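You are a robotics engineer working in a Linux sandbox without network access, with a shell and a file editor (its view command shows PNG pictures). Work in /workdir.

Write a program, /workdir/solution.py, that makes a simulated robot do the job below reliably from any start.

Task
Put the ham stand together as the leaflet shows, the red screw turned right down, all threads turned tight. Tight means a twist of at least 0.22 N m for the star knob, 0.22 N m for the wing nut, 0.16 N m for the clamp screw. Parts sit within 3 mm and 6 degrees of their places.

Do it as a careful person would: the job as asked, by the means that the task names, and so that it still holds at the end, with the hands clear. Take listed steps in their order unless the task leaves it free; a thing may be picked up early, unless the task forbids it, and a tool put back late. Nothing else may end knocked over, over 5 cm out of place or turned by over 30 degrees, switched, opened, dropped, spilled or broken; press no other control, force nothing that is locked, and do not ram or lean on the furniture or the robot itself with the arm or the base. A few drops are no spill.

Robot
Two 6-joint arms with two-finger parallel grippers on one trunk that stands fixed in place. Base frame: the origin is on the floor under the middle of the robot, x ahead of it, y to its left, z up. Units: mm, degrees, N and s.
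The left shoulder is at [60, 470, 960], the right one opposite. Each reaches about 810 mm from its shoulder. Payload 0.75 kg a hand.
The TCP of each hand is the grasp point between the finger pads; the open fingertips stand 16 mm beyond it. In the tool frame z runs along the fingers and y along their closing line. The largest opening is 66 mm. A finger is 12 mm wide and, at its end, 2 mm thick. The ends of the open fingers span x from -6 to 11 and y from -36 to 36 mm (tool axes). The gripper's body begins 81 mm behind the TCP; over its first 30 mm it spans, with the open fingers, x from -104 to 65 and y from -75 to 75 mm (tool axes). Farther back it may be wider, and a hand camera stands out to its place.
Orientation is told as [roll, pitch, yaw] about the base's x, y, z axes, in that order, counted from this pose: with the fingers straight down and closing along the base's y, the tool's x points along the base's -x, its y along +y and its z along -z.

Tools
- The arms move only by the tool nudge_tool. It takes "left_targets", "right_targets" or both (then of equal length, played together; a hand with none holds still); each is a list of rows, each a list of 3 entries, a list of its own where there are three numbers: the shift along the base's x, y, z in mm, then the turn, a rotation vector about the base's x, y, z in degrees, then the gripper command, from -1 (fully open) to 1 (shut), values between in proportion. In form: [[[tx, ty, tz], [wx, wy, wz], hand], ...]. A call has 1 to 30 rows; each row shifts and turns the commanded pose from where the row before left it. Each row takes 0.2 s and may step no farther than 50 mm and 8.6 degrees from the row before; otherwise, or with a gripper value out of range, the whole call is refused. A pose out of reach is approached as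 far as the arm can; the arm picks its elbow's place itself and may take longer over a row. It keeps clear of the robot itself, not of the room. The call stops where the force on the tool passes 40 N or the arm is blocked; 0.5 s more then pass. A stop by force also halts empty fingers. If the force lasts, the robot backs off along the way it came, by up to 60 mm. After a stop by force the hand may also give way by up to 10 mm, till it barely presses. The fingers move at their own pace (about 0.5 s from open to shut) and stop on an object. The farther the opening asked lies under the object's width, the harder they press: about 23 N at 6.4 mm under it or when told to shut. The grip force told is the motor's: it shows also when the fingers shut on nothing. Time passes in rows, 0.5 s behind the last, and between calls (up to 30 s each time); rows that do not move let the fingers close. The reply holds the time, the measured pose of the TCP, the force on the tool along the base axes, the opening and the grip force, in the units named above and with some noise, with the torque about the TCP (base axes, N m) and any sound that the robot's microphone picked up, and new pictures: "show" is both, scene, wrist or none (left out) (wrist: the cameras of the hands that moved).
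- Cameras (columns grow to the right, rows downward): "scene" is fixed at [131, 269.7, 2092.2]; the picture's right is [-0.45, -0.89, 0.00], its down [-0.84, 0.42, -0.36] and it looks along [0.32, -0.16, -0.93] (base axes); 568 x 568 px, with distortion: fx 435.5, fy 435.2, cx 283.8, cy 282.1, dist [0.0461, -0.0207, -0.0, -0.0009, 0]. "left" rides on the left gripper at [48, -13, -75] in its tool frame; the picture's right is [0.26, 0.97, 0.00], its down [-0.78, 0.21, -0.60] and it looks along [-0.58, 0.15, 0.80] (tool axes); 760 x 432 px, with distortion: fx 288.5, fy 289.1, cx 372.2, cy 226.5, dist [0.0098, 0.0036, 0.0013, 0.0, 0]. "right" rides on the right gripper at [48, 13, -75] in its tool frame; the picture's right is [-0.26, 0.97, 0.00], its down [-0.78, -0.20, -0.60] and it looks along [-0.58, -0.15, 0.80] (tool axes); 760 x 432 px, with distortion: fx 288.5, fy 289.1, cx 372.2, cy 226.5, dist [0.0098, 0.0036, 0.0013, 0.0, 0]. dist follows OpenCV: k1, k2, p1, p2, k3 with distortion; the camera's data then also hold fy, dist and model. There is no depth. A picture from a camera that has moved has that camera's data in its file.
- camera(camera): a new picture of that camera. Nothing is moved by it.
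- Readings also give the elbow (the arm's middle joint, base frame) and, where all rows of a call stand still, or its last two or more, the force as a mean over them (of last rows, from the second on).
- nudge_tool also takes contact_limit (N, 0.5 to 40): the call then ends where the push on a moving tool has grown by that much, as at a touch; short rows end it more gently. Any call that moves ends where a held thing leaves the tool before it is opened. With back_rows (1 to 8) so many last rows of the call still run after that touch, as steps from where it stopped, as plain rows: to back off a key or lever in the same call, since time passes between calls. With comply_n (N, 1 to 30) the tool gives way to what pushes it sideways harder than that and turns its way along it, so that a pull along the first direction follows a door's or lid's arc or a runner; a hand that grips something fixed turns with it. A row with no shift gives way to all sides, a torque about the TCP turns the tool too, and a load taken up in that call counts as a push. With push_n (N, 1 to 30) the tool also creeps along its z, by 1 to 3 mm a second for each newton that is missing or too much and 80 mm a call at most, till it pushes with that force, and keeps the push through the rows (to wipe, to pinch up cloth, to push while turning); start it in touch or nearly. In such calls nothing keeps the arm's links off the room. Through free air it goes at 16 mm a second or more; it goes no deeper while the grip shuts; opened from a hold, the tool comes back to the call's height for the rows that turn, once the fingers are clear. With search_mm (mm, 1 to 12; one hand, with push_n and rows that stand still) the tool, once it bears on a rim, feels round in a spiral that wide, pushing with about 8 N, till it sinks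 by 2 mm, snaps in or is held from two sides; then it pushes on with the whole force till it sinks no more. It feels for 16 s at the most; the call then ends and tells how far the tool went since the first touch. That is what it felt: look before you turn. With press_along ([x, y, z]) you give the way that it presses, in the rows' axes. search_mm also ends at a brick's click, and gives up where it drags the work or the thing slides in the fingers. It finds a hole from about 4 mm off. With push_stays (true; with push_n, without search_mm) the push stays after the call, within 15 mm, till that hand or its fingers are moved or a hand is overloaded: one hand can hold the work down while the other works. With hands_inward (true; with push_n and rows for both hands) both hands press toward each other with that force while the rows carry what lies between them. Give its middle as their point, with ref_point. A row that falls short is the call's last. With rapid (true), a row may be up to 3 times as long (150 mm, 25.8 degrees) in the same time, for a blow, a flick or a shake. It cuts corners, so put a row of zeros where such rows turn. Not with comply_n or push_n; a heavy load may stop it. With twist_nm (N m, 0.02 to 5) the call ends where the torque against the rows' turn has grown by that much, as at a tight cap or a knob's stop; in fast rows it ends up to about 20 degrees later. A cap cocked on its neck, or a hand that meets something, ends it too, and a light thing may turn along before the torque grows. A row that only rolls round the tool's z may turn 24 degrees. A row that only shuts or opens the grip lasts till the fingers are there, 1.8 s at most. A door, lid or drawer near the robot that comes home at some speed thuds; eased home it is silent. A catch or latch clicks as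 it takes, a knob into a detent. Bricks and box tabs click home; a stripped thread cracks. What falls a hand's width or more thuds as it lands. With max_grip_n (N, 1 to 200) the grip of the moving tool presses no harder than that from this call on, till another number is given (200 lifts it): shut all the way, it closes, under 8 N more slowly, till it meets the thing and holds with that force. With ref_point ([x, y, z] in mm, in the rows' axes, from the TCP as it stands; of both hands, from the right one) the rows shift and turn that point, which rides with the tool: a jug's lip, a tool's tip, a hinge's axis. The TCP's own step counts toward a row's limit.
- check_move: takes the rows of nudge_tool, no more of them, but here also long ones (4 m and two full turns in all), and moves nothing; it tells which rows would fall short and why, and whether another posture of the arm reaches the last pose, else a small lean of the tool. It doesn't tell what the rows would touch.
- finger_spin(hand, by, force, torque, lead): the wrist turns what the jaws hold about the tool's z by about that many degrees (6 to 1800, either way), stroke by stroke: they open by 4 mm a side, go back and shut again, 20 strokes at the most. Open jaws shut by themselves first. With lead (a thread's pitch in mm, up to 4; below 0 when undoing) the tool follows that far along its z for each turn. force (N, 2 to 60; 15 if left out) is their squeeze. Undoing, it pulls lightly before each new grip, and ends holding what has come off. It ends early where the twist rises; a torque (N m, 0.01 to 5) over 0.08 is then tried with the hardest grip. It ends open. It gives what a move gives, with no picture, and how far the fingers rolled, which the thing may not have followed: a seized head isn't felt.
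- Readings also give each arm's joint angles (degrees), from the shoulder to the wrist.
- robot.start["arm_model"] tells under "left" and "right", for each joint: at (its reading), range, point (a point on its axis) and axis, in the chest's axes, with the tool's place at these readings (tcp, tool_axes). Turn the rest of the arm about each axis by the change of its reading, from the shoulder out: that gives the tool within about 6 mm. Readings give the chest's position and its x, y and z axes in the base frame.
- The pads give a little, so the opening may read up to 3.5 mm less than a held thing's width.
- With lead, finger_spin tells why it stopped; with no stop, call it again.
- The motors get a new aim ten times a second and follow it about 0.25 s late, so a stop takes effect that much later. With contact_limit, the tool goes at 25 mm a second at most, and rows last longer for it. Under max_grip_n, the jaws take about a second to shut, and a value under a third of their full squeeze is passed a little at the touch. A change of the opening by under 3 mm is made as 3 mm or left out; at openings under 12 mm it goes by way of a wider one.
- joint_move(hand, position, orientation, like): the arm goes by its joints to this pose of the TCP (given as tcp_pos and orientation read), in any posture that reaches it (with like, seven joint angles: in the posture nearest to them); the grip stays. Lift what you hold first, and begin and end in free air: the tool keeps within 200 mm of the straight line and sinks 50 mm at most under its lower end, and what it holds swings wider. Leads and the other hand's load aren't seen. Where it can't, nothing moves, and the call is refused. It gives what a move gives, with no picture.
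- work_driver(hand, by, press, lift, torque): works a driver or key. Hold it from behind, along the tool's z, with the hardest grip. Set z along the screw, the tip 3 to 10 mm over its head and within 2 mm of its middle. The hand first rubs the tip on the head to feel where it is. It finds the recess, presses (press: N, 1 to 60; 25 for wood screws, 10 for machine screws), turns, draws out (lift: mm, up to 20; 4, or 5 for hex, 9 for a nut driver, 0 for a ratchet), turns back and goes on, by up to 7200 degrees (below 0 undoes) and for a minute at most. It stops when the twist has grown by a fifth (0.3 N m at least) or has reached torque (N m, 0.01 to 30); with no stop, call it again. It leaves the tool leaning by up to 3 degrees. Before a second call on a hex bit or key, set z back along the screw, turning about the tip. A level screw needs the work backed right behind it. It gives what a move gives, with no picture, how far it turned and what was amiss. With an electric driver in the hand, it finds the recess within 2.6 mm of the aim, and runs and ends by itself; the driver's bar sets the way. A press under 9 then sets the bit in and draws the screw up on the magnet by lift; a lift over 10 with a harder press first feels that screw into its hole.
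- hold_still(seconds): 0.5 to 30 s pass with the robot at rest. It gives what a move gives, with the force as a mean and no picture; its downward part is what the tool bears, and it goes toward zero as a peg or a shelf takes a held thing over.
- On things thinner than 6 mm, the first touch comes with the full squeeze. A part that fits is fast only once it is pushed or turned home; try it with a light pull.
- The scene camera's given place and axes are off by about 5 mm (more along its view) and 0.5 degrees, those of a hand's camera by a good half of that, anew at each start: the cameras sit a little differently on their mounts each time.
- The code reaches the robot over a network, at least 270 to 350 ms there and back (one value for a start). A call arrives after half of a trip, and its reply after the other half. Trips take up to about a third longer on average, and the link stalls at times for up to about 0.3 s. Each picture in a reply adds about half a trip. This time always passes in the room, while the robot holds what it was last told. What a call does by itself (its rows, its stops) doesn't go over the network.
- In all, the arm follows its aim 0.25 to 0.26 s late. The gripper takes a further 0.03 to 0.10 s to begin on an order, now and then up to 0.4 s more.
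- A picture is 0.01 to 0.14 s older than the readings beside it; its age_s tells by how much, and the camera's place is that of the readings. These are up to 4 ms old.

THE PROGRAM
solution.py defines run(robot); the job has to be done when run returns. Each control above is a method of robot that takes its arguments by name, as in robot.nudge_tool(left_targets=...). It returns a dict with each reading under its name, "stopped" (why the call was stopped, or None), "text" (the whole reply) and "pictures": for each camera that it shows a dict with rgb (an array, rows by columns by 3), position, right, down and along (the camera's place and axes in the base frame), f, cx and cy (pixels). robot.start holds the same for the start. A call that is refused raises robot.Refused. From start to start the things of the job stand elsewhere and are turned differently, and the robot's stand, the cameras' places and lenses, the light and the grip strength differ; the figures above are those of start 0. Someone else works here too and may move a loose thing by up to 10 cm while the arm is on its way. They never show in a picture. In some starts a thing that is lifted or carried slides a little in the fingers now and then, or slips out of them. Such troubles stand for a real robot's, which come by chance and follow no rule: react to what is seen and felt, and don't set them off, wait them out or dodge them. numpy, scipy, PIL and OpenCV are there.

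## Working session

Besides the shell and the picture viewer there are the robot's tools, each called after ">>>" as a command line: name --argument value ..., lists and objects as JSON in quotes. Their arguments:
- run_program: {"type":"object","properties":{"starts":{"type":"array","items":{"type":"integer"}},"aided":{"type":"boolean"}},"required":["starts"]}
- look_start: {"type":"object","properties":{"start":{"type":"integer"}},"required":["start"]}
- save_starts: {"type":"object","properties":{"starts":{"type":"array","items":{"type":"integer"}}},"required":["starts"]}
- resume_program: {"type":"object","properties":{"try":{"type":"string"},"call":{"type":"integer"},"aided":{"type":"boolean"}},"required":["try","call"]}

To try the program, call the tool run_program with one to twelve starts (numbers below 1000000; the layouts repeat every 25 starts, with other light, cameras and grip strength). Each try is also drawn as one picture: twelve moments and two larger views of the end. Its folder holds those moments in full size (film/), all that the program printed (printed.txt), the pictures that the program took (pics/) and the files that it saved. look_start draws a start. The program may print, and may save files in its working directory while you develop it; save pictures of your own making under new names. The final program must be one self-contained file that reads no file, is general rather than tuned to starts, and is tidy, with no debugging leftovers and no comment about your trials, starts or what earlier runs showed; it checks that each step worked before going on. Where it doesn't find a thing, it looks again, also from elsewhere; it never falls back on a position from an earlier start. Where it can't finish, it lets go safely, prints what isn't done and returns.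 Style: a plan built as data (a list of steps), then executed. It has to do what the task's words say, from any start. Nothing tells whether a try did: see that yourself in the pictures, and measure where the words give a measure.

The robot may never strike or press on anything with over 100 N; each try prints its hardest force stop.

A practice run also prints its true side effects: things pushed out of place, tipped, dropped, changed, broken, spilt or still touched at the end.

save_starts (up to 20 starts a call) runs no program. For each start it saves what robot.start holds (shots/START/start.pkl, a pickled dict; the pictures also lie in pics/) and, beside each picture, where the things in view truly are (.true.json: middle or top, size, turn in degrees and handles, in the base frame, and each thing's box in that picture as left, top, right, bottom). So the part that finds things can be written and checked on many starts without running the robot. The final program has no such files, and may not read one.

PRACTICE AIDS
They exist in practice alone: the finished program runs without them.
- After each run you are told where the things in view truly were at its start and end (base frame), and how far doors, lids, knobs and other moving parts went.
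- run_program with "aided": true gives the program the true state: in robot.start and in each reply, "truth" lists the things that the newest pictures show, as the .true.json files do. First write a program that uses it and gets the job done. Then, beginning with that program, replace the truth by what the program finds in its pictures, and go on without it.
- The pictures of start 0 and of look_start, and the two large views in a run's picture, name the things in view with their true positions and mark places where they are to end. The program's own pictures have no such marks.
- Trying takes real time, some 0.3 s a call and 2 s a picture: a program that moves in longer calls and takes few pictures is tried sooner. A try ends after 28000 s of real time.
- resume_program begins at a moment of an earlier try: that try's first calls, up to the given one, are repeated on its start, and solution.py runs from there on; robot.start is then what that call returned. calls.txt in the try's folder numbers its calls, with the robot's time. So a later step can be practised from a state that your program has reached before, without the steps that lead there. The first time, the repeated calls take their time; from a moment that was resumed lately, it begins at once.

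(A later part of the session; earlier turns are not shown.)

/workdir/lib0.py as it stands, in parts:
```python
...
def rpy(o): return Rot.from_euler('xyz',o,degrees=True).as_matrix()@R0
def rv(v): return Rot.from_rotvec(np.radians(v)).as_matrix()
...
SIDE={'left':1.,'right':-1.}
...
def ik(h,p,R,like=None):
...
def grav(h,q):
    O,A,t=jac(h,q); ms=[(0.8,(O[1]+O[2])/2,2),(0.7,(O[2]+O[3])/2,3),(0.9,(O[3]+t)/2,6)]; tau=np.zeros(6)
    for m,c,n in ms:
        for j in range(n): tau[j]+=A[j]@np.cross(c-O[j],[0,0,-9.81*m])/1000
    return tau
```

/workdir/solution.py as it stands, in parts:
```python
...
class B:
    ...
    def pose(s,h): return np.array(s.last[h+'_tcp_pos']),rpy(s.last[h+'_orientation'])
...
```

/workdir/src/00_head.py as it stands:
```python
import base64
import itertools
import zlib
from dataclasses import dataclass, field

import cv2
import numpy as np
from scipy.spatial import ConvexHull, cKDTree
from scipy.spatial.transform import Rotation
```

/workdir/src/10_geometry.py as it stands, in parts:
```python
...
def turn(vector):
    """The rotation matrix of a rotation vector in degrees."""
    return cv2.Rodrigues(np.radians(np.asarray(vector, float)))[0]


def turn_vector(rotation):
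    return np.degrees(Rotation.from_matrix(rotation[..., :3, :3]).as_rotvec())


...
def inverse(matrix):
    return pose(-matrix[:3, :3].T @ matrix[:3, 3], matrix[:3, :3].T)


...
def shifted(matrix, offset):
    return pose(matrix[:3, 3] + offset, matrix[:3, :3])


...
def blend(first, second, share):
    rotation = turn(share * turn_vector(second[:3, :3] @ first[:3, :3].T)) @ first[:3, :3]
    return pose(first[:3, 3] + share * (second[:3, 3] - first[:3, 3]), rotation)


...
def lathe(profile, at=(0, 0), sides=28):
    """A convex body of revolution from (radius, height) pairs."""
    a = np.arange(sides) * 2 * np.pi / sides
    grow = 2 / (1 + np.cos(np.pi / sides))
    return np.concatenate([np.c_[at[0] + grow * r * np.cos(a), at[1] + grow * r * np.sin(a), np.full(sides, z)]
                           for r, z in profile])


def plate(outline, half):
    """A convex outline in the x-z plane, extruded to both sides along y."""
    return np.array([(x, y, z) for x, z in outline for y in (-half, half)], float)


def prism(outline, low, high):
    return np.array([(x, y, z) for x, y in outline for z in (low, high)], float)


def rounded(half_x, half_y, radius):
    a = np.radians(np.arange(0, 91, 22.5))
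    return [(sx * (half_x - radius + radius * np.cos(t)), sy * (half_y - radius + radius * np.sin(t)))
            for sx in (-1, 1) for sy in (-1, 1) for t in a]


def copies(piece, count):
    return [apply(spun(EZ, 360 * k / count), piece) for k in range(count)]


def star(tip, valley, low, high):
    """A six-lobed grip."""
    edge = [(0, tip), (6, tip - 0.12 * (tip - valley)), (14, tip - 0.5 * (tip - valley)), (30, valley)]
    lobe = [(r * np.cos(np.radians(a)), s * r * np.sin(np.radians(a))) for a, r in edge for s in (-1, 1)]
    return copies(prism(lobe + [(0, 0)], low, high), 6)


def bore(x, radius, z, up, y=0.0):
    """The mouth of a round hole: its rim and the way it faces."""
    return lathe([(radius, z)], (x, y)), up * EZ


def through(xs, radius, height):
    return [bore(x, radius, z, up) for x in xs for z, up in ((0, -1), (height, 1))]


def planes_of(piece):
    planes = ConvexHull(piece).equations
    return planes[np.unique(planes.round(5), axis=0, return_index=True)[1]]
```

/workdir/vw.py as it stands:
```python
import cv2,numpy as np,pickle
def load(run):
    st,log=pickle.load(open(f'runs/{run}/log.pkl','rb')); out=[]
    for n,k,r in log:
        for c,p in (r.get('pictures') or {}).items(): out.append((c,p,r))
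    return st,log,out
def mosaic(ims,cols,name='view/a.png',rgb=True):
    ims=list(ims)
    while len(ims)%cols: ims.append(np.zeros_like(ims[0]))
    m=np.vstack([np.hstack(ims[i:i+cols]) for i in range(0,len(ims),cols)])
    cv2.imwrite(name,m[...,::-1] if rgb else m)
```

View /workdir/view/a.png

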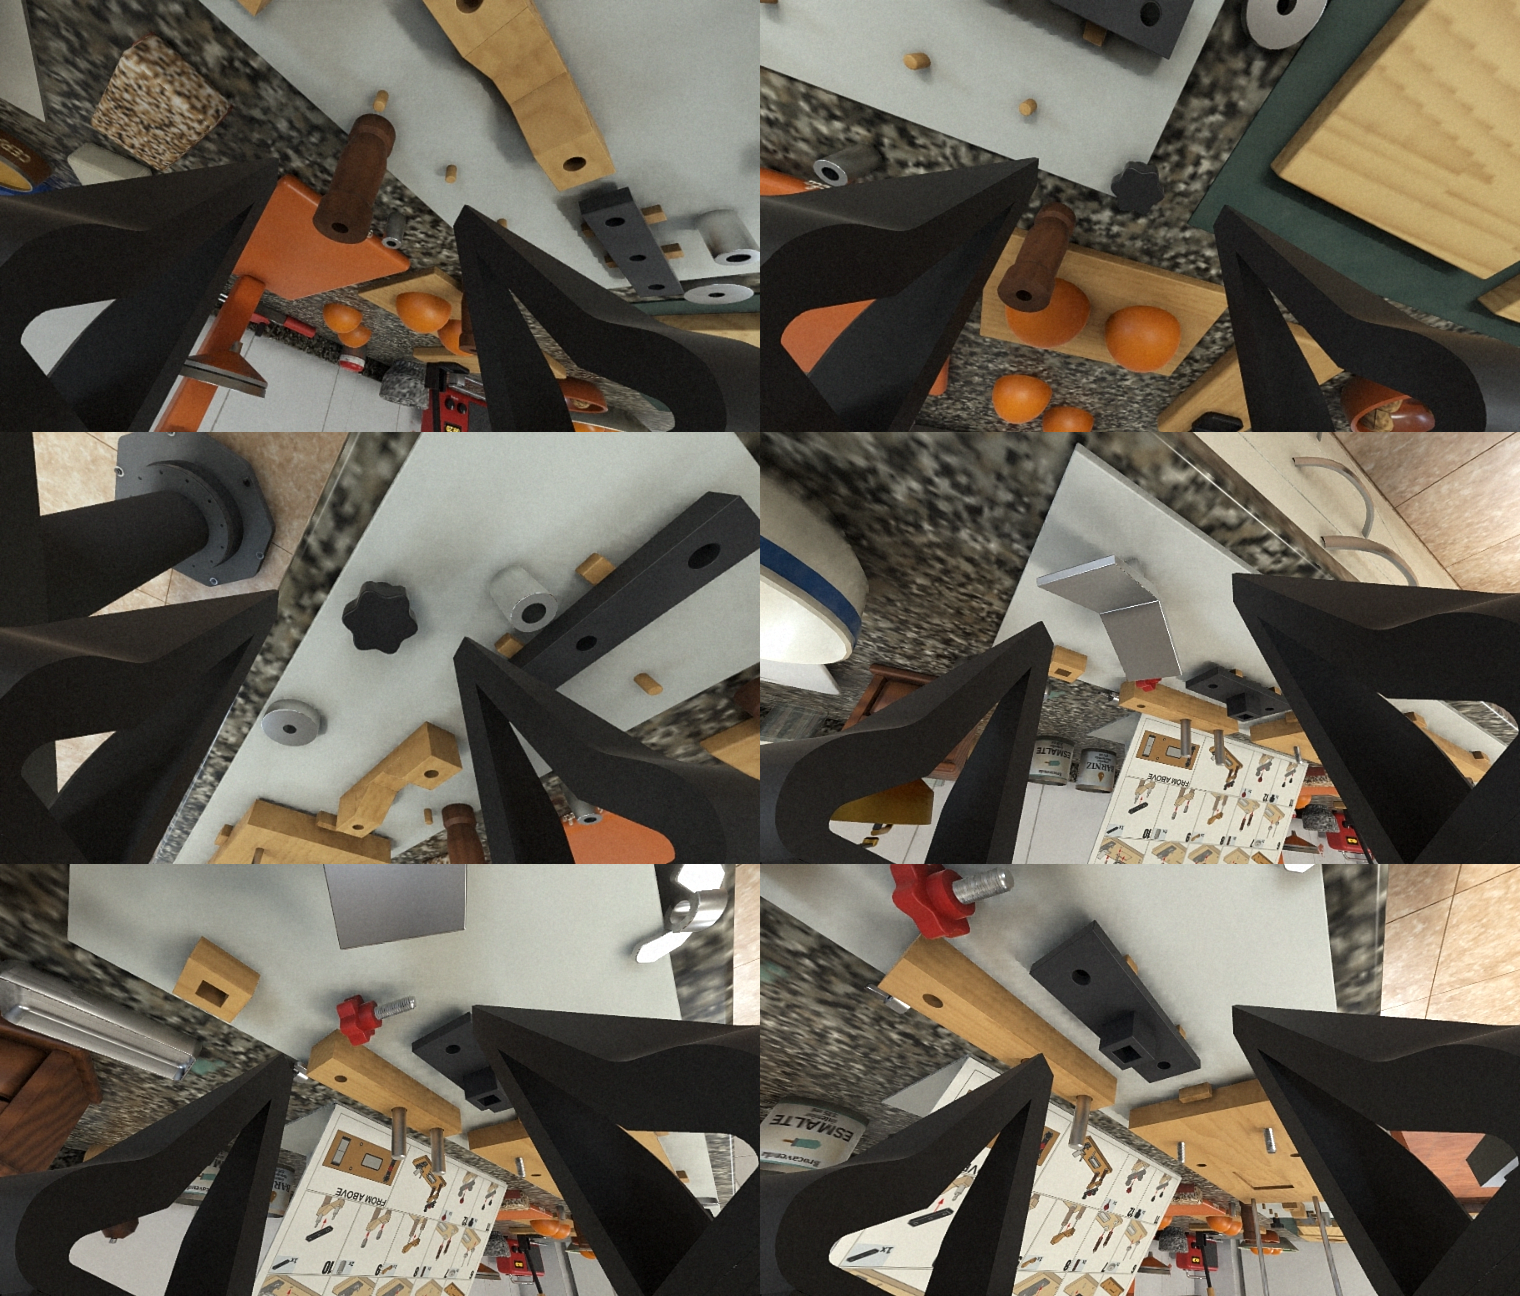

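```bash
cd /workdir; cat > lag.py <<'E'
from lib0 import *
from vw import *
import sys
np.set_printoptions(suppress=True,linewidth=200,precision=2)
D=[]
for run in ['006_start0','007_start0','007_start1','007_start2']:
    st,log,P=load(run); cmd={h:[np.array(st[h+'_tcp_pos']),rpy(st[h+'_orientation'])] for h in SIDE}; prev={h:ik(h,*cmd[h]) for h in SIDE}; bad=set()
    for n,k,r in log:
        if n!='nudge_tool': continue
        for h in SIDE:
            if h+'_targets' not in k: continue
            tr=[ik(h,*cmd[h])]
            for d,w,g in k[h+'_targets']: cmd[h]=[cmd[h][0]+d,rv(w)@cmd[h][1]]; tr.append(ik(h,*cmd[h]))
            if r['stopped'] or any('reach' in a and h in a for a in r): bad.add(h)
            if h in bad: continue
            q=ik(h,np.array(r[h+'_tcp_pos']),rpy(r[h+'_orientation'])); tr=np.degrees(np.unwrap(tr,axis=0)); e=np.degrees(q)-tr[-1]
            j=max(0,len(tr)-4); D.append((run,h,e,tr[-1]-tr[j],grav(h,q)))
for run,h in sorted({d[:2] for d in D}):
    E=np.array([d[2] for d in D if d[:2]==(run,h)]); V=np.array([d[3] for d in D if d[:2]==(run,h)]); G=np.array([d[4] for d in D if d[:2]==(run,h)])
    print(run,h,len(E))
    for j in range(6):
        a=V[:,j]>1; b=V[:,j]<-1
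        if run=='006_start0' or j<3: print('  ',j,'+',E[a,j][:9],'-',E[b,j][:9],'g',G[:,j].min().round(1),G[:,j].max().round(1))
E
python lag.py; python - <<'E'
import pickle
st,log=pickle.load(open('/workdir/runs/007_start0/log.pkl','rb'))
print(list(st)); print(log[0][2]['text'][:900]); print({k:v for k,v in st['pictures']['left'].items() if k!='rgb'})
E
```

```text
006_start0 left 39
   0 + [0.52 0.45 0.3  0.4  0.76 0.29 0.68 0.41 0.54] - [0.99 0.29 0.69 0.52 0.46 0.85 0.84 0.96 1.27] g 0.0 0.0
   1 + [-0.63 -0.37 -0.57  0.97  3.09 -0.09  0.07  3.19  0.12] - [0.39 0.21 0.15 0.86 0.67 0.77 0.15 0.77] g 2.8 8.7
   2 + [-0.92  0.52  0.86 -2.64  0.35 -0.17 -0.17 -0.35 -1.13] - [ 0.5   1.07  1.27  2.09  1.98  2.24 -0.87  2.21  2.46] g 3.5 4.3
   3 + [-0.47 -0.61 -0.22 -0.39 -0.66 -0.68 -0.55 -1.   -2.27] - [-0.11 -1.04 -0.28 -0.87 -0.88 -0.88 -0.75 -0.92 -1.15] g -0.6 0.1
   4 + [ 0.24 -0.18 -0.07 -1.08 -0.28 -0.62 -1.24  1.24 -1.26] - [ 1.02  2.58  2.35  1.24 -0.8 ] g -0.1 0.6
   5 + [ 0.02  0.37  0.12 -0.05  0.16 -0.11  0.32 -0.05 -0.46] - [0.78 1.1  0.4  0.48 1.   1.42 1.34 2.16 2.97] g -0.0 0.0
006_start0 right 37
   0 + [-0.13  0.08  0.1   0.14  0.07  0.04  0.11  0.09  0.28] - [ 0.13  0.1  -0.08  0.13  0.09  0.17  0.02 -0.02  0.03] g 0.0 0.0
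   1 + [-0.09  0.36 -0.13  1.46  0.1  -1.25 -0.1   1.4   0.71] - [0.19 1.26 0.82 1.27 1.15 0.62 0.5  1.14 1.17] g 3.4 8.9
   2 + [ 0.28  0.28  0.02 -6.26  0.09 -0.37 -0.87 -0.49 -0.06] - [ 0.69  0.02  1.21  1.87 -1.27  1.91  2.41  3.7   1.46] g 3.5 4.0
   3 + [ 0.04 -0.02  0.33  0.07 -0.17 -0.13 -0.09  0.06  0.14] - [-0.32 -0.47 -0.36 -0.66 -0.35 -0.35 -0.48 -0.67  0.1 ] g -0.2 0.2
   4 + [-0.33 -0.72  1.91 -0.98 -1.31 -1.78 -0.28 -0.61 -0.56] - [ 0.21  2.7  -0.04  4.36 -0.28 -0.14  1.77 -0.1 ] g -0.0 0.3
   5 + [-0.35 -0.03 -0.63 -0.23 -0.38 -0.56 -0.38 -0.24  0.02] - [0.12 0.36 0.28 0.47 0.55 0.48 0.53 0.44 0.37] g -0.0 0.0
007_start0 left 83
   0 + [0.52 0.78 0.72] - [0.5] g 0.0 0.0
   1 + [-1.14  0.07 -0.42] - [0.39 0.18 0.06] g 2.0 6.0
   2 + [-0.92 -1.29  0.45 -0.68] - [1.71 1.14 1.28 0.26 0.69] g 3.5 4.2
007_start0 right 13
   0 + [0.26 0.16] - [0.74 0.24 0.43] g 0.0 0.0
   1 + [ 0.55  0.85 -0.26] - [0.3] g 2.0 6.3
   2 + [-0.72  0.1 ] - [-0.54 -0.29  1.12] g 3.5 4.2
007_start1 left 83
   0 + [ 0.09  0.14 -0.15] - [0.58] g 0.0 0.0
   1 + [-0.44  0.18] - [0.66 0.67 0.13] g 2.0 6.0
   2 + [-0.86 -1.51 -1.39 -0.38] - [ 0.93  0.39  0.87 -0.43] g 3.5 4.2
007_start1 right 13
   0 + [-0.27] - [-0.38 -0.97 -0.43 -0.52] g 0.0 0.0
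   1 + [-0.04 -0.29] - [ 0.34 -0.48] g 2.0 6.3
   2 + [-1.9  -1.28 -0.83] - [-0.54 -0.4 ] g 3.5 4.2
007_start2 left 83
   0 + [ 0.13  0.36 -0.11] - [0.07] g 0.0 0.0
   1 + [-0.64  0.15] - [0.31 0.05 0.55] g 2.0 6.0
   2 + [-0.67 -0.85 -0.93] - [1.29] g 3.5 4.2
007_start2 right 13
   0 + [-0.28  0.16] - [0.5  0.17 0.53] g 0.0 0.0
   1 + [-0.2  -0.61] - [0.18] g 2.0 6.2
   2 + [-0.49  0.1   0.26] - [1.16 1.37] g 3.5 4.2
['stopped', 'text', 'clock', 'left_tcp_pos', 'left_orientation', 'left_ft_force', 'left_wrist_torque', 'left_opening', 'left_grasp_force', 'left_joint angles', 'left_elbow', 'right_tcp_pos', 'right_orientation', 'right_ft_force', 'right_wrist_torque', 'right_opening', 'right_grasp_force', 'right_joint angles', 'right_elbow', 'chest position', 'chest axes', 'pictures', 'arm_model']
clock: 2.2
left_tcp_pos: [302.2, 399.4, 1152.9]
left_orientation: [-0.7, -0.1, 0.3]
left_ft_force: [2.6, -1.1, 2.0]
left_wrist_torque: [-0.01, -0.06, 0.07]
left_opening: 65.9
left_grasp_force: 0.1
left_joint angles: [15.7, -17.8, 0.0, 90.6, 0.7, 107.0, 16.2]
left_elbow: [26.0, 479.9, 1263.9]
right_tcp_pos: [271.8, -632.6, 1117.9]
right_orientation: [0.7, 0.8, -0.1]
right_ft_force: [1.0, -0.5, 2.0]
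right_wrist_torque: [0.02, 0.06, -0.02]
right_opening: 65.9
right_grasp_force: 0.1
right_joint angles: [-37.6, -15.8, 0.0, 95.7, 0.1, 101.2, -37.6]
right_elbow: [40.0, -455.0, 1264.8]
left joints allow a turn about the tool's z of: [190.0, -160.0]
chest position: [-0.2, -0.0, 960.0]
chest axes: [[1.0, 0.0, 0.0], [0.0, 1.0, 0.0], [0.0, 0.0, 1.0]]
{'position': array([ 214.2,  109.9, 1198.9]), 'right': array([-0.2519,  0.9676,  0.02  ]), 'down': array([0.7818, 0.1912, 0.5935]), 'along': array([ 0.5704,  0.1652, -0.8046]), 'f': 288.5, 'cx': 372.2, 'cy': 226.5, 'fy': 289.1, 'dist': array([0.0098, 0.0036, 0.0013, 0.    , 0.    ]), 'model': 'radial', 'age_s': 0.027}
```

```bash
cd /workdir; ls src; cat exp1.py; python - <<'E'
import pickle
st,log=pickle.load(open('/workdir/runs/007_start0/log.pkl','rb'))
print(st['arm_model']['left'])
E
```

```text
00_head.py
10_geometry.py
def run(robot):
    b=B(robot); t0=time.time()
    b.goto('left',[300,400,1150],rpy([0,0,0])); b.goto('right',[300,-400,1150],rpy([0,0,0]))
    for h in SIDE:
        b.goto(h,[250,470*SIDE[h],1080],tool(0,-10))
        for g in [-1,-.6,-.2,.2,.6,1]:
            b.rel(h,[0,0,0],g=g,still=5,show='wrist'); print(h,g,b.last[h+'_opening'],b.last[h+'_grasp_force'])
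        b.rel(h,[0,0,0],g=-1,still=3)
    b.goto('left',[280,120,1060],tool(0,0),it=2)
    b.goto('right',[300,-120,1130],tool(0,0)); b.goto('right',[260,-60,1060],tool(75,55),it=2)
    for az in [0,45,90,-45,-90,-135,-180]:
        b.goto('left',[280,120,1060],tool(0,0) if az==0 else tool(az,0),it=1) if az!=-45 else (b.goto('left',[280,120,1060],tool(0,0)),b.goto('left',[280,120,1060],tool(az,0)))
        b.call('camera',camera='right')
    b.goto('left',[280,120,1060],tool(-90,0)); b.goto('left',[300,400,1100],tool(0,0))
    b.goto('right',[300,-200,1130],tool(30,20))
    # small steps
    b.goto('left',[470,300,1100],tool(-25,40),it=2)
    for ax in range(3):
        p0=b.pose('left')[0]; out=[]
        for s in [1]*6+[-1]*10+[1]*4:
            d=np.zeros(3); d[ax]=s; b.rel('left',d); out.append((b.pose('left')[0]-p0).round(1).tolist())
        print(ax,out)
    print('real',time.time()-t0,'cpu',time.process_time())
    b.save()
{'at': [59.75, 10.88, 0.0, 63.65, -0.04, 106.65, 59.53], 'range': [[-175.0, 175.0], [-104.0, 70.0], [0.0, 0.0], [2.0, 178.0], [-175.0, 175.0], [-105.0, 126.0], [-175.0, 175.0]], 'point': [[60.0, 470.0, -48.0], [60.0, 470.0, 0.0], [60.0, 470.0, 0.0], [118.0, 370.6, 283.4], [215.1, 204.1, 336.7], [263.6, 120.8, 363.4], [262.6, 122.7, 258.7]], 'axis': [[0.0, 0.0, -1.0], [0.8638, 0.5038, 0.0], [0.0, 0.0, 0.0], [0.8638, 0.5038, 0.0], [-0.4855, 0.8325, -0.2668], [0.8637, 0.504, 0.0008], [0.0097, -0.0181, 0.9998]], 'slides': [False, False, False, False, False, False, False], 'tcp': [261.8, 124.4, 163.7], 'tool_axes': [[-1.0, 0.0027, 0.0089], [0.0029, 0.9998, 0.0181], [-0.0089, 0.0181, -0.9998]]}
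```

```bash
cd /workdir; cat > src/20_shapes.py <<'E'


# ---------------------------------------------------------------------------------------------
# The kit. A part's frame has its origin in the middle of its underside and z up as it is built in.
# ---------------------------------------------------------------------------------------------
@dataclass
class Shape:
    """A union of convex pieces."""
    pieces: list
    mouths: list = field(default_factory=list)
    symmetry: int = 1       # turns about z that leave it the same; 0 for a round thing
    flips: bool = False     # whether it is the same upside down

    def __post_init__(self):
        self.corners = np.vstack(self.pieces)
        self.planes = [planes_of(piece) for piece in self.pieces]
        self.low, self.high = self.corners.min(0), self.corners.max(0)
        self.middle = (self.low + self.high) / 2
        self.radius = norm(self.corners - self.middle, axis=1).max()

    def distance(self, points):
        """How far points lie outside the shape (below zero: inside), at least."""
        return np.min([(points @ p[:, :3].T + p[:, 3]).max(-1) for p in self.planes], axis=0)


def square_mouth(half, z):
    return np.array([(half, half, z), (-half, half, z), (-half, -half, z), (half, -half, z)], float), EZ


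WING = [(6, 1), (11.4, 1.7), (18.3, 8.5), (20, 15), (18, 19), (13, 19.6), (7.2, 10)]
PARTS = {
    'ring': Shape([lathe([(19, 0), (19, 10)])], through([0], 4.6, 10), 0, True),
    'column': Shape([lathe([(15, 0), (15, 12), (12, 14.5)]),
                     lathe([(12, 14.5), (13.6, 22), (15, 30), (14.4, 40), (12.9, 52), (12.5, 65)]),
                     lathe([(12.5, 65), (15, 68), (15, 80)])], through([0], 4.6, 80), 0),
    'sleeve': Shape([lathe([(9, 0), (9, 30)])], through([0], 4.6, 30), 0, True),
    'yoke': Shape(copies(plate([(64, 0), (64, 28), (32, 28), (9, 11), (9, 0)], 13), 2)
                  + [box((-9, 9), (-13, 13), (0, 11))], through([-48, 48], 4.8, 28), 2),
    'bar': Shape([box((-64, 64), (-13, 13), (0, 12))],
                 through([-48, 48], 4.8, 12) + through([0], 4.3, 12), 2, True),
    'knob': Shape([lathe([(9, 0), (9, 16.3)])] + star(17, 13.2, 16.3, 27), [bore(0, 4.3, 0, -1)], 6),
    'screw': Shape([lathe([(3.1, 0), (3.9, 0.8), (3.9, 24.5)]), lathe([(8, 24.5), (8, 32.8)])]
                   + star(15, 11.2, 32.8, 43.1), [], 6),
    'foot': Shape([box((-60, 60), (-22, 22), (0, 8)), box((-12, 12), (-12, 12), (8, 28))],
                  through([-44, 44], 4.8, 8) + [square_mouth(6.5, 28)], 2),
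    'nut': Shape([lathe([(8, 0), (8, 10)])] + copies(plate(WING, 1.4), 2), through([0], 4.2, 10), 2),
    'cradle': Shape([box((-6, 6), (-6, 6), (0, 25))]
                    + copies(plate([(0, 24), (50, 51), (48, 55), (0, 30)], 18.5), 2), [], 2),
    'dish': Shape([np.vstack([prism(rounded(55, 28, 7), 4, 18), prism(rounded(52, 25, 6), 0, 0)])], [], 2),
    'pin': Shape([lathe([(5, 0), (6, 1), (6, 59), (5, 60)])], [], 0, True),
}

DECK = 32.0                 # the board's top
ROD_Y, ROD_X, ROD_TOP = 152.0, 48.0, 206.0
STUD_Y, STUD_X, STUD_TOP = -148.0, 44.0, 53.0
PIN_Y, PIN_X = -65.0, 55.0
RECESS_Y = 30.5
E
cat > src/30_arm.py <<'E'


# ---------------------------------------------------------------------------------------------
# The arms. Joint angles are degrees, poses here are told from the shoulder.
# ---------------------------------------------------------------------------------------------
ELBOW_OUT, UPPER_ARM, FOREARM, HAND = 60.0, 300.0, 300.0, 199.8
SHOULDERS = {'left': np.array([60.0, 470.0, 960.0]), 'right': np.array([60.0, -470.0, 960.0])}
JOINT_LOW = np.array([-170, -95, 24, -165, 12, -168.0])
JOINT_HIGH = np.array([170, 67, 160, 165, 123, 168.0])
FINGERS_DOWN = np.diag([-1.0, 1.0, -1.0])
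WIDEST = 66.0


def hinge(axis, degrees):
    """Rotation matrices about the base's y (axis 1) or z (axis 2) for an array of angles."""
    c, s = np.cos(np.radians(degrees)), np.sin(np.radians(degrees))
    i, j = (axis + 1) % 3, (axis + 2) % 3
    matrix = np.zeros(np.shape(degrees) + (3, 3))
    matrix[..., axis, axis], matrix[..., i, i], matrix[..., j, j] = 1, c, c
    matrix[..., i, j], matrix[..., j, i] = -s, s
    return matrix


def links(joints):
    """The elbow's and the wrist's place and the tool's rotation."""
    q = np.moveaxis(np.asarray(joints, float), -1, 0)
    upper = hinge(2, q[0]) @ hinge(1, q[1])
    fore = upper @ hinge(1, q[2])
    elbow = upper @ np.array([ELBOW_OUT, 0, UPPER_ARM])
    return elbow, elbow + FOREARM * fore[..., 2], fore @ hinge(2, q[3]) @ hinge(1, q[4]) @ hinge(2, q[5])


def forward(joints):
    _, wrist, rotation = links(joints)
    tool = np.zeros(wrist.shape[:-1] + (4, 4))
    tool[..., :3, :3], tool[..., :3, 3], tool[..., 3, 3] = rotation, wrist + HAND * rotation[..., 2], 1
    return tool


def backward(tool):
    """The joint angles for tool poses, elbow up; out of reach, the elbow's angle is below its range."""
    wrist = tool[..., :3, 3] - HAND * tool[..., :3, 2]
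    upper, lead = np.hypot(ELBOW_OUT, UPPER_ARM), np.arctan2(ELBOW_OUT, UPPER_ARM)
    bend = np.arccos(np.clip((np.sum(wrist ** 2, -1) - upper ** 2 - FOREARM ** 2) / (2 * upper * FOREARM), -1, 1))
    waist = np.degrees(np.arctan2(wrist[..., 1], wrist[..., 0]))
    shoulder = np.degrees(np.arctan2(np.hypot(wrist[..., 0], wrist[..., 1]), wrist[..., 2]) - lead
                          - np.arctan2(FOREARM * np.sin(bend), upper + FOREARM * np.cos(bend)))
    elbow = np.degrees(bend + lead)
    w = np.swapaxes(hinge(2, waist) @ hinge(1, shoulder + elbow), -1, -2) @ tool[..., :3, :3]
    hand = np.degrees([np.arctan2(w[..., 1, 2], w[..., 0, 2]), np.arccos(np.clip(w[..., 2, 2], -1, 1)),
                       np.arctan2(w[..., 2, 1], -w[..., 2, 0])])
    return np.stack([waist, shoulder, elbow, *hand], -1)


def leeway(joints):
    """How many degrees the joint that is nearest to the end of its working range has left."""
    return np.minimum(joints - JOINT_LOW, JOINT_HIGH - joints).min(-1)


def aim(bearing, tilt, roll=0.0):
    """The tool's rotation with the fingers leaning out of the vertical toward a bearing."""
    return hinge(2, bearing) @ hinge(1, -np.asarray(tilt)) @ FINGERS_DOWN @ hinge(2, -np.asarray(roll))
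E
cat > dev_arm.py <<'E'

import pickle,time
np.set_printoptions(suppress=True,linewidth=200,precision=2)
LOG=[]
class Arm:
    band=np.array([.3,.4,.5,.15,.08,.1])
    def __init__(s,robot,side):
        s.robot,s.side=robot,side; s.update(robot.start); s.command=s.read.copy(); s.grip=-1.; s.way=np.zeros(6)
        a,mp,mR=pickle.load(open('/workdir/cal0.pkl','rb'))[side]
        s.offsets=a[:6]; s.base=pose(SHOULDERS[side]+a[12:15]-[523,3,900]); s.mount=pose(mp,mR)
    def update(s,r):
        s.r=r; h=s.side
        s.read=pose(np.array(r[h+'_tcp_pos'])-SHOULDERS[h],Rotation.from_euler('xyz',r[h+'_orientation'],degrees=True).as_matrix()@FINGERS_DOWN)
        s.joints=backward(s.read); s.opening=r[h+'_opening']; s.force=np.array(r[h+'_ft_force']); s.torque=np.array(r[h+'_wrist_torque']); s.squeeze=r[h+'_grasp_force']
    @property
    def tool(s): return s.base@forward(s.joints+s.offsets)
    def solve(s,T): return backward(inverse(s.base)@T)-s.offsets
    def call(s,name,**k):
        r=getattr(s.robot,name)(**k); LOG.append((name,k,r,s.side))
        if name!='camera': s.update(r)
        odd=[a for a in r if 'reach' in a]
        if r.get('stopped') or odd: print('   !',r.get('stopped'),odd)
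        return r
    def send(s,Q,still=0,**k):
        rows=[]
        for T in forward(Q) if len(Q) else []:
            d=T[:3,3]-s.command[:3,3]; w=turn_vector(T[:3,:3]@s.command[:3,:3].T); n=int(max(norm(d)/49,norm(w)/8.5))+1
            rows+=[[(d/n).tolist(),(w/n).tolist(),s.grip]]*n; s.command=T
        rows+=[[[0,0,0],[0,0,0],s.grip]]*still
        for i in range(0,len(rows),30):
            r=s.call('nudge_tool',**{s.side+'_targets':rows[i:i+30]},**{a:b for a,b in k.items() if a!='show' or i+30>=len(rows)})
            if r['stopped']: s.command=s.read.copy(); break
        return r
    def lead(s,Q):
        out=[]; at=s.joints.copy()
        for q in Q:
            d=q-at; m=abs(d)>.04; s.way[m]=np.sign(d[m]); at[m]=q[m]; out.append(q+s.band*s.way)
        return np.array(out)
    def path(s,Ts,**k):
        Q=s.solve(np.array(Ts))
        if leeway(Q).min()<-8: print('   LEEWAY',leeway(Q).min(),Q[leeway(Q).argmin()])
        return s.send(s.lead(Q),**k)
    def line(s,T,step=25,turnstep=6,**k):
        A=s.tool; n=int(max(norm(T[:3,3]-A[:3,3])/step,norm(turn_vector(T[:3,:3]@A[:3,:3].T))/turnstep))+1
        return s.path([blend(A,T,(i+1)/n) for i in range(n)],**k)
    def jmove(s,T,**k):
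        q=s.solve(T); A=s.tool; n=int(max(norm(T[:3,3]-A[:3,3])/35,abs(q-s.joints).max()/6))+1
        return s.send(s.lead(s.joints+np.outer(np.arange(1,n+1)/n,q-s.joints)),**k)
    def err(s,T): A=s.tool; return np.r_[A[:3,3]-T[:3,3],turn_vector(A[:3,:3]@T[:3,:3].T)]
    def wristfix(s,T,point=None):
        """null the horizontal error with the two wrist joints"""
        p=np.r_[np.zeros(3) if point is None else point,1]; f=lambda q:(s.base@forward(q+s.offsets)@p)[:2]
        J=np.array([f(s.joints+e)-f(s.joints) for e in np.eye(6)[3:5]]).T; d=np.linalg.solve(J,(T@p)[:2]-f(s.joints))
        q=backward(s.command); w=np.sign(d); q[3:5]+=d+s.band[3:5]*(w-s.way[3:5]); s.way[3:5]=w
        return s.send([q])
    def width(s,w,still=4,**k): s.grip=float(1-w/33); return s.send([],still=still,**k)
    def pic(s): return s.call('camera',camera=s.side)
def save(robot): pickle.dump((robot.start,LOG),open('log.pkl','wb'))
def truth(r,name): return [(t['centre'],t['yaw'],t['tilt']) for t in r.get('truth',[]) if name in t['name']] if isinstance(r.get('truth'),list) else r.get('truth')
def T_(p,az,tilt,roll=0): return pose(p,aim(az,tilt,roll))
W0=np.array([523,3,900.])
E
cat > build.py <<'E'
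import sys,glob
fs=[f for a in sys.argv[1:] for f in sorted(glob.glob(a))]
open('solution.py','w').write(''.join(open(f).read() for f in fs)); print(fs)
E
cat > e1.py <<'E'
def run(robot):
    a=Arm(robot,'left'); a.line(shifted(a.tool,[0,0,50]))
    K=np.array([436,429,908])-W0
    G=T_(K+[0,0,21.5],-6,45)
    a.jmove(shifted(G,-60*G[:3,2]+[0,0,40])); a.width(52); a.line(shifted(G,-30*G[:3,2])); print('pre',a.err(shifted(G,-30*G[:3,2])))
    a.line(G,step=8); print('at',a.err(G)); a.wristfix(G); print('fix',a.err(G)); a.pic()
    a.width(0,show='wrist'); print('open',a.opening,a.squeeze); hold=inverse(a.tool)@pose(K); print(hold)
    a.line(shifted(a.tool,[0,0,60]),step=15); a.line(shifted(a.tool,[0,0,170])); a.pic()
    top=np.array([-ROD_X,ROD_Y,ROD_TOP])
    def at(z,az): return pose(top+[0,0,z],turn([0,0,az+6]))@inverse(hold)
    a.jmove(at(30,-10)); a.line(at(8,-10),step=5); print('over',a.err(at(8,-10))); a.wristfix(at(8,-10),hold[:3,3]); print('fix',a.err(at(8,-10)),a.force); a.pic()
    for z in (4,2,0,-2,-4,-6,-8):
        a.line(at(z,-10),step=1.5); print(z,(a.tool@hold)[:3,3]-top,a.force,a.torque); 
        if z>-1: a.wristfix(at(z,-10),hold[:3,3])
    a.pic()
    for az in range(-20,-81,-10):
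        a.path([at(-8,az+5),at(-8,az)]); print(az,(a.tool@hold)[:3,3]-top,a.err(at(-8,az))[3:],a.force,a.torque)
    a.pic(); z=(a.tool@hold)[2,3]-top[2]; a.path([at(z,-80)]); a.width(50,show='wrist'); print(truth(a.r,'knob'))
    for k in range(4):
        a.path([at(z,az) for az in range(-73,-9,7)]); a.wristfix(at(z,-10),hold[:3,3]); a.width(0,show='wrist'); print('open',a.opening,truth(a.r,'knob'))
        a.path([at(z-1,az) for az in range(-17,-81,-7)]); print(k,(a.tool@hold)[:3,3]-top,a.err(at(z,-80))[3:],a.force,a.torque); a.width(50,show='wrist'); print(truth(a.r,'knob'))
    a.line(shifted(a.tool,[0,0,40])); save(robot)
E
python build.py 'src/[0-3]*.py' dev_arm.py e1.py && python -c "
exec(open('solution.py').read())
q=np.array([10,20,60,15,70,-30.]); print(backward(forward(q)))
print(backward(pose(np.array([523-48,155,1127])-SHOULDERS['left'],aim(-80,45))),backward(pose(np.array([523-48,155,1127])-SHOULDERS['left'],aim(-10,45))),backward(pose(np.array([436,429,930])-SHOULDERS['left'],aim(-6,45))))"
```

```text
['src/00_head.py', 'src/10_geometry.py', 'src/20_shapes.py', 'src/30_arm.py', 'dev_arm.py', 'e1.py']
[ 10.  20.  60.  15.  70. -30.]
[-24.25  13.81  70.21 -38.13  71.21  60.27] [-46.48   8.01  78.25  29.51  58.58 -44.04] [ -6.36  -9.7  140.13   3.15   4.58  -3.4 ]
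```

```bash
cd /workdir; sed -i 's/-6,45)/-6,33)/' e1.py; python build.py 'src/[0-3]*.py' dev_arm.py e1.py && python -c "
exec(open('solution.py').read())
print(backward(pose(np.array([523-48,155,1157])-SHOULDERS['left'],aim(-80,33))),backward(pose(np.array([523-48,155,1157])-SHOULDERS['left'],aim(-10,33))),backward(pose(np.array([436,429,930])-SHOULDERS['left'],aim(-6,33))))"
```

```text
['src/00_head.py', 'src/10_geometry.py', 'src/20_shapes.py', 'src/30_arm.py', 'dev_arm.py', 'e1.py']
[-27.69  21.93  46.83 -25.53  89.63  47.53] [-43.89  16.37  55.44  17.94  80.34 -32.5 ] [ -6.31  -7.44 131.42   0.44  23.02  -0.66]
```

>>> run_program --starts '[0]' --aided true

```text
start 0: the program ran to its end; ended at 99 s after 57 calls; force stops 0; side effects: none; picture: runs/008_start0/film.png
truly, at the start (base frame, mm): column foot ring middle [497.0, 578.0, 905.0], turned 91.0 degrees; turned column middle [617.0, 285.0, 948.0], turned 126.0 degrees; spacer sleeve middle [484.0, 469.0, 923.0], turned -99.0 degrees; steady pin middle [593.0, -270.0, 946.0], turned -90.0 degrees; column foot ring middle [434.0, 319.0, 913.0], turned -81.0 degrees; turned column middle [674.0, 504.0, 940.0], turned -53.0 degrees; spacer sleeve middle [675.0, 368.0, 915.0], turned 122.0 degrees; steady pin middle [593.0, -325.0, 946.0], turned -90.0 degrees; notched yoke middle [526.0, 305.0, 922.0], turned -90.0 degrees; clamp bar middle [526.0, 470.0, 921.0], turned -90.0 degrees; cradle foot middle [521.0, -310.0, 929.0], turned -90.0 degrees; ham cradle middle [453.0, -494.0, 936.0], turned 56.0 degrees; drip dish middle [707.0, -523.0, 909.0], turned 92.0 degrees; star knob middle [609.0, 547.0, 921.0], turned 161.0 degrees; wing nut middle [408.0, -355.0, 908.0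], turned 51.0 degrees; star knob middle [436.0, 429.0, 921.0], turned -96.0 degrees
truly, at the end (base frame, mm): column foot ring middle [497.0, 578.0, 905.0], turned 91.0 degrees; spacer sleeve middle [484.0, 469.0, 923.0], turned -99.0 degrees; steady pin middle [593.0, -270.0, 946.0], turned -90.0 degrees; column foot ring middle [434.0, 319.0, 913.0], turned -81.0 degrees; turned column middle [674.0, 504.0, 940.0], turned -53.0 degrees; spacer sleeve middle [675.0, 368.0, 915.0], turned 122.0 degrees; steady pin middle [593.0, -325.0, 946.0], turned -90.0 degrees; notched yoke middle [526.0, 305.0, 922.0], turned -90.0 degrees; clamp bar middle [526.0, 470.0, 921.0], turned -90.0 degrees; cradle foot middle [521.0, -310.0, 929.0], turned -90.0 degrees; ham cradle middle [453.0, -494.0, 936.0], turned 56.0 degrees; drip dish middle [707.0, -523.0, 909.0], turned 92.0 degrees; star knob middle [609.0, 547.0, 921.0], turned 161.0 degrees; wing nut middle [408.0, -355.0, 908.0], turned 51.0 degrees; star knob middle [474.0, 155.0, 1113.0], turned -95.0 degrees; wing nut middle [647.0, -401.0, 908.0], turned -8.0 degrees
pre [-5.57  1.1   1.34 -0.78  0.89 -0.76]
at [-5.2   1.2   0.05 -0.85  0.79 -0.78]
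fix [ 1.19 -1.18  3.86 -1.89 -0.84 -0.09]
open 32.4 23.2
[[-0.83  0.07 -0.56 15.71]
 [ 0.11  0.99 -0.03  2.83]
 [ 0.55 -0.09 -0.83 20.38]
 [ 0.    0.    0.    1.  ]]
over [-1.21 -2.51 -8.6   0.48  1.16 -0.91]
fix [-0.7  -0.81 -8.72  0.9   1.1  -0.63] [ 0.8 -0.8  0.2]
4 [-0.74 -0.21 -2.37] [ 3.7 -2.5  3.7] [ 0.13  0.03 -0.02]
2 [-1.47  0.75 -6.06] [ 3.2 -3.   2.5] [ 0.03  0.07 -0.05]
0 [-1.3   0.56 -5.97] [ 1.3 -0.9 -0.1] [ 0.25  0.12 -0.06]
-2 [-0.2   0.18 -5.19] [-1.3  1.6  0.3] [ 0.03  0.02 -0.08]
-4 [-0.32  0.2  -5.51] [ 2.8 -2.5  4.6] [ 0.02 -0.02  0.03]
-6 [-0.39  0.11 -5.73] [ 3.8 -2.1  6.9] [ 0.06  0.05 -0.02]
-8 [-0.28  0.22 -6.03] [ 0.4 -0.3  9.1] [ 0.13  0.05 -0.01]
-20 [-0.4   0.26 -5.9 ] [-0.73  0.07 -0.24] [ 1.9 -1.8  7.8] [0.09 0.03 0.07]
-30 [ 0.12  0.1  -6.03] [-0.39 -0.06 -0.45] [ 2.5 -3.   6.5] [ 0.32 -0.03  0.09]
-40 [ 0.31 -0.17 -6.06] [-0.33  0.35 -0.46] [-3.3  1.3  1.4] [ 0.21 -0.23  0.09]
-50 [ 0.48 -0.54 -6.1 ] [-0.53  0.57 -0.38] [-3.6  2.   1.1] [ 0.18 -0.28  0.1 ]
-60 [ 0.34 -1.02 -6.27] [-1.06  0.78 -0.11] [-1.4 -0.2  1.1] [ 0.   -0.1   0.09]
-70 [ 0.39 -1.33 -6.25] [-1.07  0.92  0.13] [-1.7 -0.1  0.5] [ 0.04 -0.07  0.08]
-80 [ 0.12 -1.73 -6.25] [-0.67  1.25 -0.19] [-3.4  0.8  1.7] [-0.1  -0.15  0.1 ]
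[([609.0, 547.0, 921.0], 161.0, 0), ([475.0, 155.0, 1114.0], -170.0, 0)]
open 30.6 [([609.0, 547.0, 921.0], 161.0, 0), ([475.0, 155.0, 1114.0], -171.0, 0)]
0 [  0.53  -3.26 -10.74] [-0.25  1.25 -0.63] [-2.1  0.2  0.3] [-0.01 -0.66  0.16]
[([609.0, 547.0, 921.0], 161.0, 0), ([475.0, 155.0, 1113.0], 119.0, 0)]
open 28.4 [([609.0, 547.0, 921.0], 161.0, 0), ([474.0, 155.0, 1113.0], 116.0, 0)]
1 [  0.16  -3.45 -10.54] [-0.24  1.17 -0.47] [-0.7 -2.1 -0.5] [ 0.09 -0.27  0.15]
[([609.0, 547.0, 921.0], 161.0, 0), ([474.0, 155.0, 1113.0], 45.0, 0)]
open 28.1 [([609.0, 547.0, 921.0], 161.0, 0), ([474.0, 155.0, 1113.0], 44.0, 0)]
2 [ -0.65  -3.54 -10.75] [-0.45  1.21 -0.53] [-2.3 -1.3 -0.1] [ 0.06 -0.32  0.07]
[([609.0, 547.0, 921.0], 161.0, 0), ([474.0, 155.0, 1113.0], -25.0, 0)]
open 29.5 [([609.0, 547.0, 921.0], 161.0, 0), ([474.0, 155.0, 1113.0], -25.0, 0)]
3 [ -0.62  -4.   -10.84] [-0.33  1.15 -0.77] [-2.3 -1.4  0.4] [ 0.09 -0.4   0.11]
[([609.0, 547.0, 921.0], 161.0, 0), ([474.0, 155.0, 1113.0], -95.0, 0)]
```

```bash
cd /workdir
cat > vw2.py <<'E'
import cv2,numpy as np,pickle,sys
def pics(run):
    st,log=pickle.load(open(f'runs/{run}/log.pkl','rb')); return [p['rgb'] for e in log for c,p in (e[2].get('pictures') or {}).items()]
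def sheet(ims,cols=4,crop=(180,560,20,340),k=1):
    ims=[cv2.resize(np.clip(i[crop[2]:crop[3],crop[0]:crop[1]]*1.3,0,255).astype(np.uint8),None,fx=k,fy=k) for i in ims]
    while len(ims)%cols: ims.append(np.zeros_like(ims[0]))
    cv2.imwrite('view/a.png',np.vstack([np.hstack(ims[i:i+cols]) for i in range(0,len(ims),cols)])[...,::-1])
if __name__=='__main__':
    P=pics(sys.argv[1]); sheet([P[int(i)] for i in sys.argv[2].split(',')] if len(sys.argv)>2 else P)
E
rm view/*.png; python vw2.py 008_start0 0,1,2,3,4,6,7,9
cat > lag.py <<'E'
exec(''.join(open(f).read() for f in ['src/00_head.py','src/10_geometry.py','src/30_arm.py']))
import pickle,sys
from lib0 import grav,rpy
np.set_printoptions(suppress=True,linewidth=200,precision=2)
st,log=pickle.load(open(f'runs/{sys.argv[1]}/log.pkl','rb')); h='left'
rd=lambda r:pose(np.array(r[h+'_tcp_pos'])-SHOULDERS[h],rpy(r[h+'_orientation']))
C=rd(st); qp=backward(C)
for n,k,r,s in log[:int(sys.argv[2])]:
    if n!='nudge_tool' or s!=h: continue
    for d,w,g in k[h+'_targets']: C=pose(C[:3,3]+d,turn(w)@C[:3,:3])
    q=backward(rd(r)); print(len(k[h+'_targets']),'q',q.round(0),'dq',(q-qp).round(1),'e',q-backward(C),'xyz',(rd(r)-C)[:3,3].round(1),'g',grav(h,np.radians(q))[1:3].round(1)); qp=q
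E
python lag.py 008_start0 30
```

```text
3 q [-60.  16.  46.   0. 119. -60.] dq [ -0.    5.1 -17.5   0.1  12.6  -0.1] e [-0.02 -0.36  0.67  0.15 -0.12  0.13] xyz [-0.6  1.5 -0.5] g [6.  3.2]
14 q [ -5. -22. 125.  -1.  44.   0.] dq [ 54.4 -37.5  79.2  -1.5 -75.   59.7] e [ 0.72  0.2  -0.64 -2.31  1.34  1.96] xyz [-1.1 -1.1  0.8] g [3. 4.]
4 q [ -5. -22. 126.  -1.  44.   0.] dq [-0.  -0.3  0.5  0.4 -0.4  0. ] e [ 0.69 -0.14 -0.17 -1.88  0.91  1.97] xyz [-2.1 -0.1  0.3] g [2.9 4. ]
3 q [ -5. -14. 132.  -2.  30.   2.] dq [  0.1   7.9   6.1  -1.5 -13.7   1.8] e [ 1.32 -1.32 -0.24 -3.56  1.57  4.1 ] xyz [-2.9  2.5  6.9] g [3.4 3.7]
5 q [ -5.  -8. 132.  -3.  24.   3.] dq [ 0.   6.  -0.1 -0.9 -6.   0.9] e [ 1.33 -1.14  0.99 -4.51  1.08  5.11] xyz [-8.   3.3 -0.6] g [3.9 3.5]
1 q [ -5.  -8. 132.  -4.  22.   3.] dq [-0.1  0.2 -0.3 -1.  -1.6 -0.2] e [ 1.23 -0.92  0.65 -4.5   1.26  4.94] xyz [-6.5  2.9 -0.2] g [3.9 3.6]
4 q [ -6.  -8. 131.  -4.  23.   2.] dq [-0.2  0.  -0.1  0.3  0.1 -0.5] e [ 1.02 -0.91  0.55 -4.18  1.34  4.47] xyz [-6.3  1.9  0.2] g [3.9 3.6]
5 q [ -5. -14. 125.  -5.  36.   4.] dq [ 0.4 -6.3 -6.3 -1.1 13.3  1.5] e [ 0.71 -0.16  1.3  -2.71  0.4   3.29] xyz [-7.2 -0.2 -8.3] g [3.6 3.9]
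7 q [ -4. -16.  95.  -5.  69.   2.] dq [  0.8  -2.3 -30.4   0.1  33.5  -1.3] e [ 1.14 -0.29  0.89 -2.08  0.35  1.99] xyz [-3.4  1.  -4.5] g [3.5 4.1]
8 q [-44.  16.  56.  16.  79. -33.] dq [-39.2  32.6 -38.8  21.4   9.5 -35.7] e [ 0.32 -0.36  1.12 -1.21 -0.27  0.89] xyz [-2.   0.5 -4.8] g [6.7 3.9]
4 q [-44.  15.  63.  17.  74. -35.] dq [-0.  -1.1  6.6  0.5 -4.8 -1.5] e [ 0.32  0.86  0.05 -1.04  0.    0.95] xyz [ 1.5 -2.  -9.2] g [6.7 4. ]
1 q [-44.  15.  63.  17.  74. -35.] dq [ 0.   0.  -0.   0.4  0.3 -0.1] e [ 0.34  0.89  0.01 -1.39  0.08  0.85] xyz [ 0.9 -2.6 -9.7] g [6.7 4. ]
4 q [-43.  15.  64.  17.  73. -35.] dq [ 0.1 -0.4  1.1 -0.1 -1.1 -0.1] e [ 0.45  0.69 -0.03 -0.77  0.07  1.07] xyz [ 2.3  0.  -6.9] g [6.6 4. ]
1 q [-43.  15.  64.  17.  73. -35.] dq [-0.  -0.   0.1  0.1 -0.1 -0. ] e [ 0.44  0.67  0.02 -0.9   0.09  1.04] xyz [ 1.9 -0.1 -7.2] g [6.6 4. ]
3 q [-43.  14.  64.  17.  73. -35.] dq [ 0.1 -0.2  0.8 -0.1 -0.3 -0.1] e [ 0.51  0.62  0.29 -0.87  0.12  1.07] xyz [ 1.7  0.9 -8.6] g [6.6 4. ]
1 q [-43.  14.  65.  17.  73. -35.] dq [-0.1 -0.1  0.2  0.2 -0.2 -0.2] e [ 0.44  0.51  0.52 -0.82  0.34  0.84] xyz [ 0.5  1.6 -9.6] g [6.6 4. ]
5 q [-43.  14.  65.  17.  73. -35.] dq [ 0.1 -0.1  0.1 -0.2 -0.1  0.1] e [ 0.52  0.56  1.05 -0.91  0.15  1.1 ] xyz [  0.6   2.1 -13.4] g [6.6 4. ]
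1 q [-43.  14.  65.  17.  72. -35.] dq [ 0.   0.  -0.   0.2 -0.4 -0.2] e [ 0.53  0.56  1.04 -0.91  0.15  0.91] xyz [  0.7   2.2 -13.4] g [6.6 4. ]
3 q [-43.  14.  65.  17.  72. -36.] dq [ 0.  -0.   0.  -0.1  0.1 -0.2] e [ 0.57  0.63  0.52 -0.89  0.24  0.86] xyz [  1.5   1.9 -10.6] g [6.6 4. ]
1 q [-43.  14.  66.  17.  71. -36.] dq [-0.  -0.4  0.8  0.1 -0.9 -0. ] e [ 0.56  0.28 -0.15 -0.87 -0.21  0.96] xyz [ 2.5  0.8 -2. ] g [6.6 4. ]
1 q [-43.  13.  66.  17.  71. -36.] dq [ 0.  -0.3  0.6 -0.  -0.7  0. ] e [ 0.58  0.03 -0.02 -0.93 -0.48  1.12] xyz [ 2.3  0.8 -0.2] g [6.6 4. ]
2 q [-43.  13.  66.  18.  70. -36.] dq [-0.1 -0.1  0.2  0.3 -0.2  0. ] e [ 0.48 -0.76 -0.3  -0.68 -0.44  1.29] xyz [1.  1.9 9. ] g [6.6 4.1]
2 q [-41.  12.  69.  11.  67. -24.] dq [ 2.5 -1.9  2.6 -6.9 -3.8 11.7] e [ 0.03  0.01 -0.28 -0.71 -0.26  0.34] xyz [-0.3 -2.5  1.9] g [6.4 4.1]
2 q [-38.  11.  70.   3.  65. -10.] dq [ 2.5 -0.8  1.1 -7.3 -1.8 13.7] e [-0.03  0.22 -0.54 -0.53 -0.04  0.63] xyz [ 0.2 -2.7  1.8] g [6.4 4.1]
2 q [-36.  11.  70.  -5.  66.   4.] dq [ 2.8  0.4 -0.6 -8.   0.8 13.8] e [ 0.05 -0.17 -0.21 -0.75  0.54  0.64] xyz [-2.5 -0.7  2.2] g [6.4 4.1]
2 q [-33.  12.  68. -12.  68.  17.] dq [ 2.7  1.  -1.4 -7.6  2.2 13.3] e [ 0.11  0.01 -0.41 -0.93  0.73  0.44] xyz [-2.3 -1.   2.1] g [6.5 4.1]
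```

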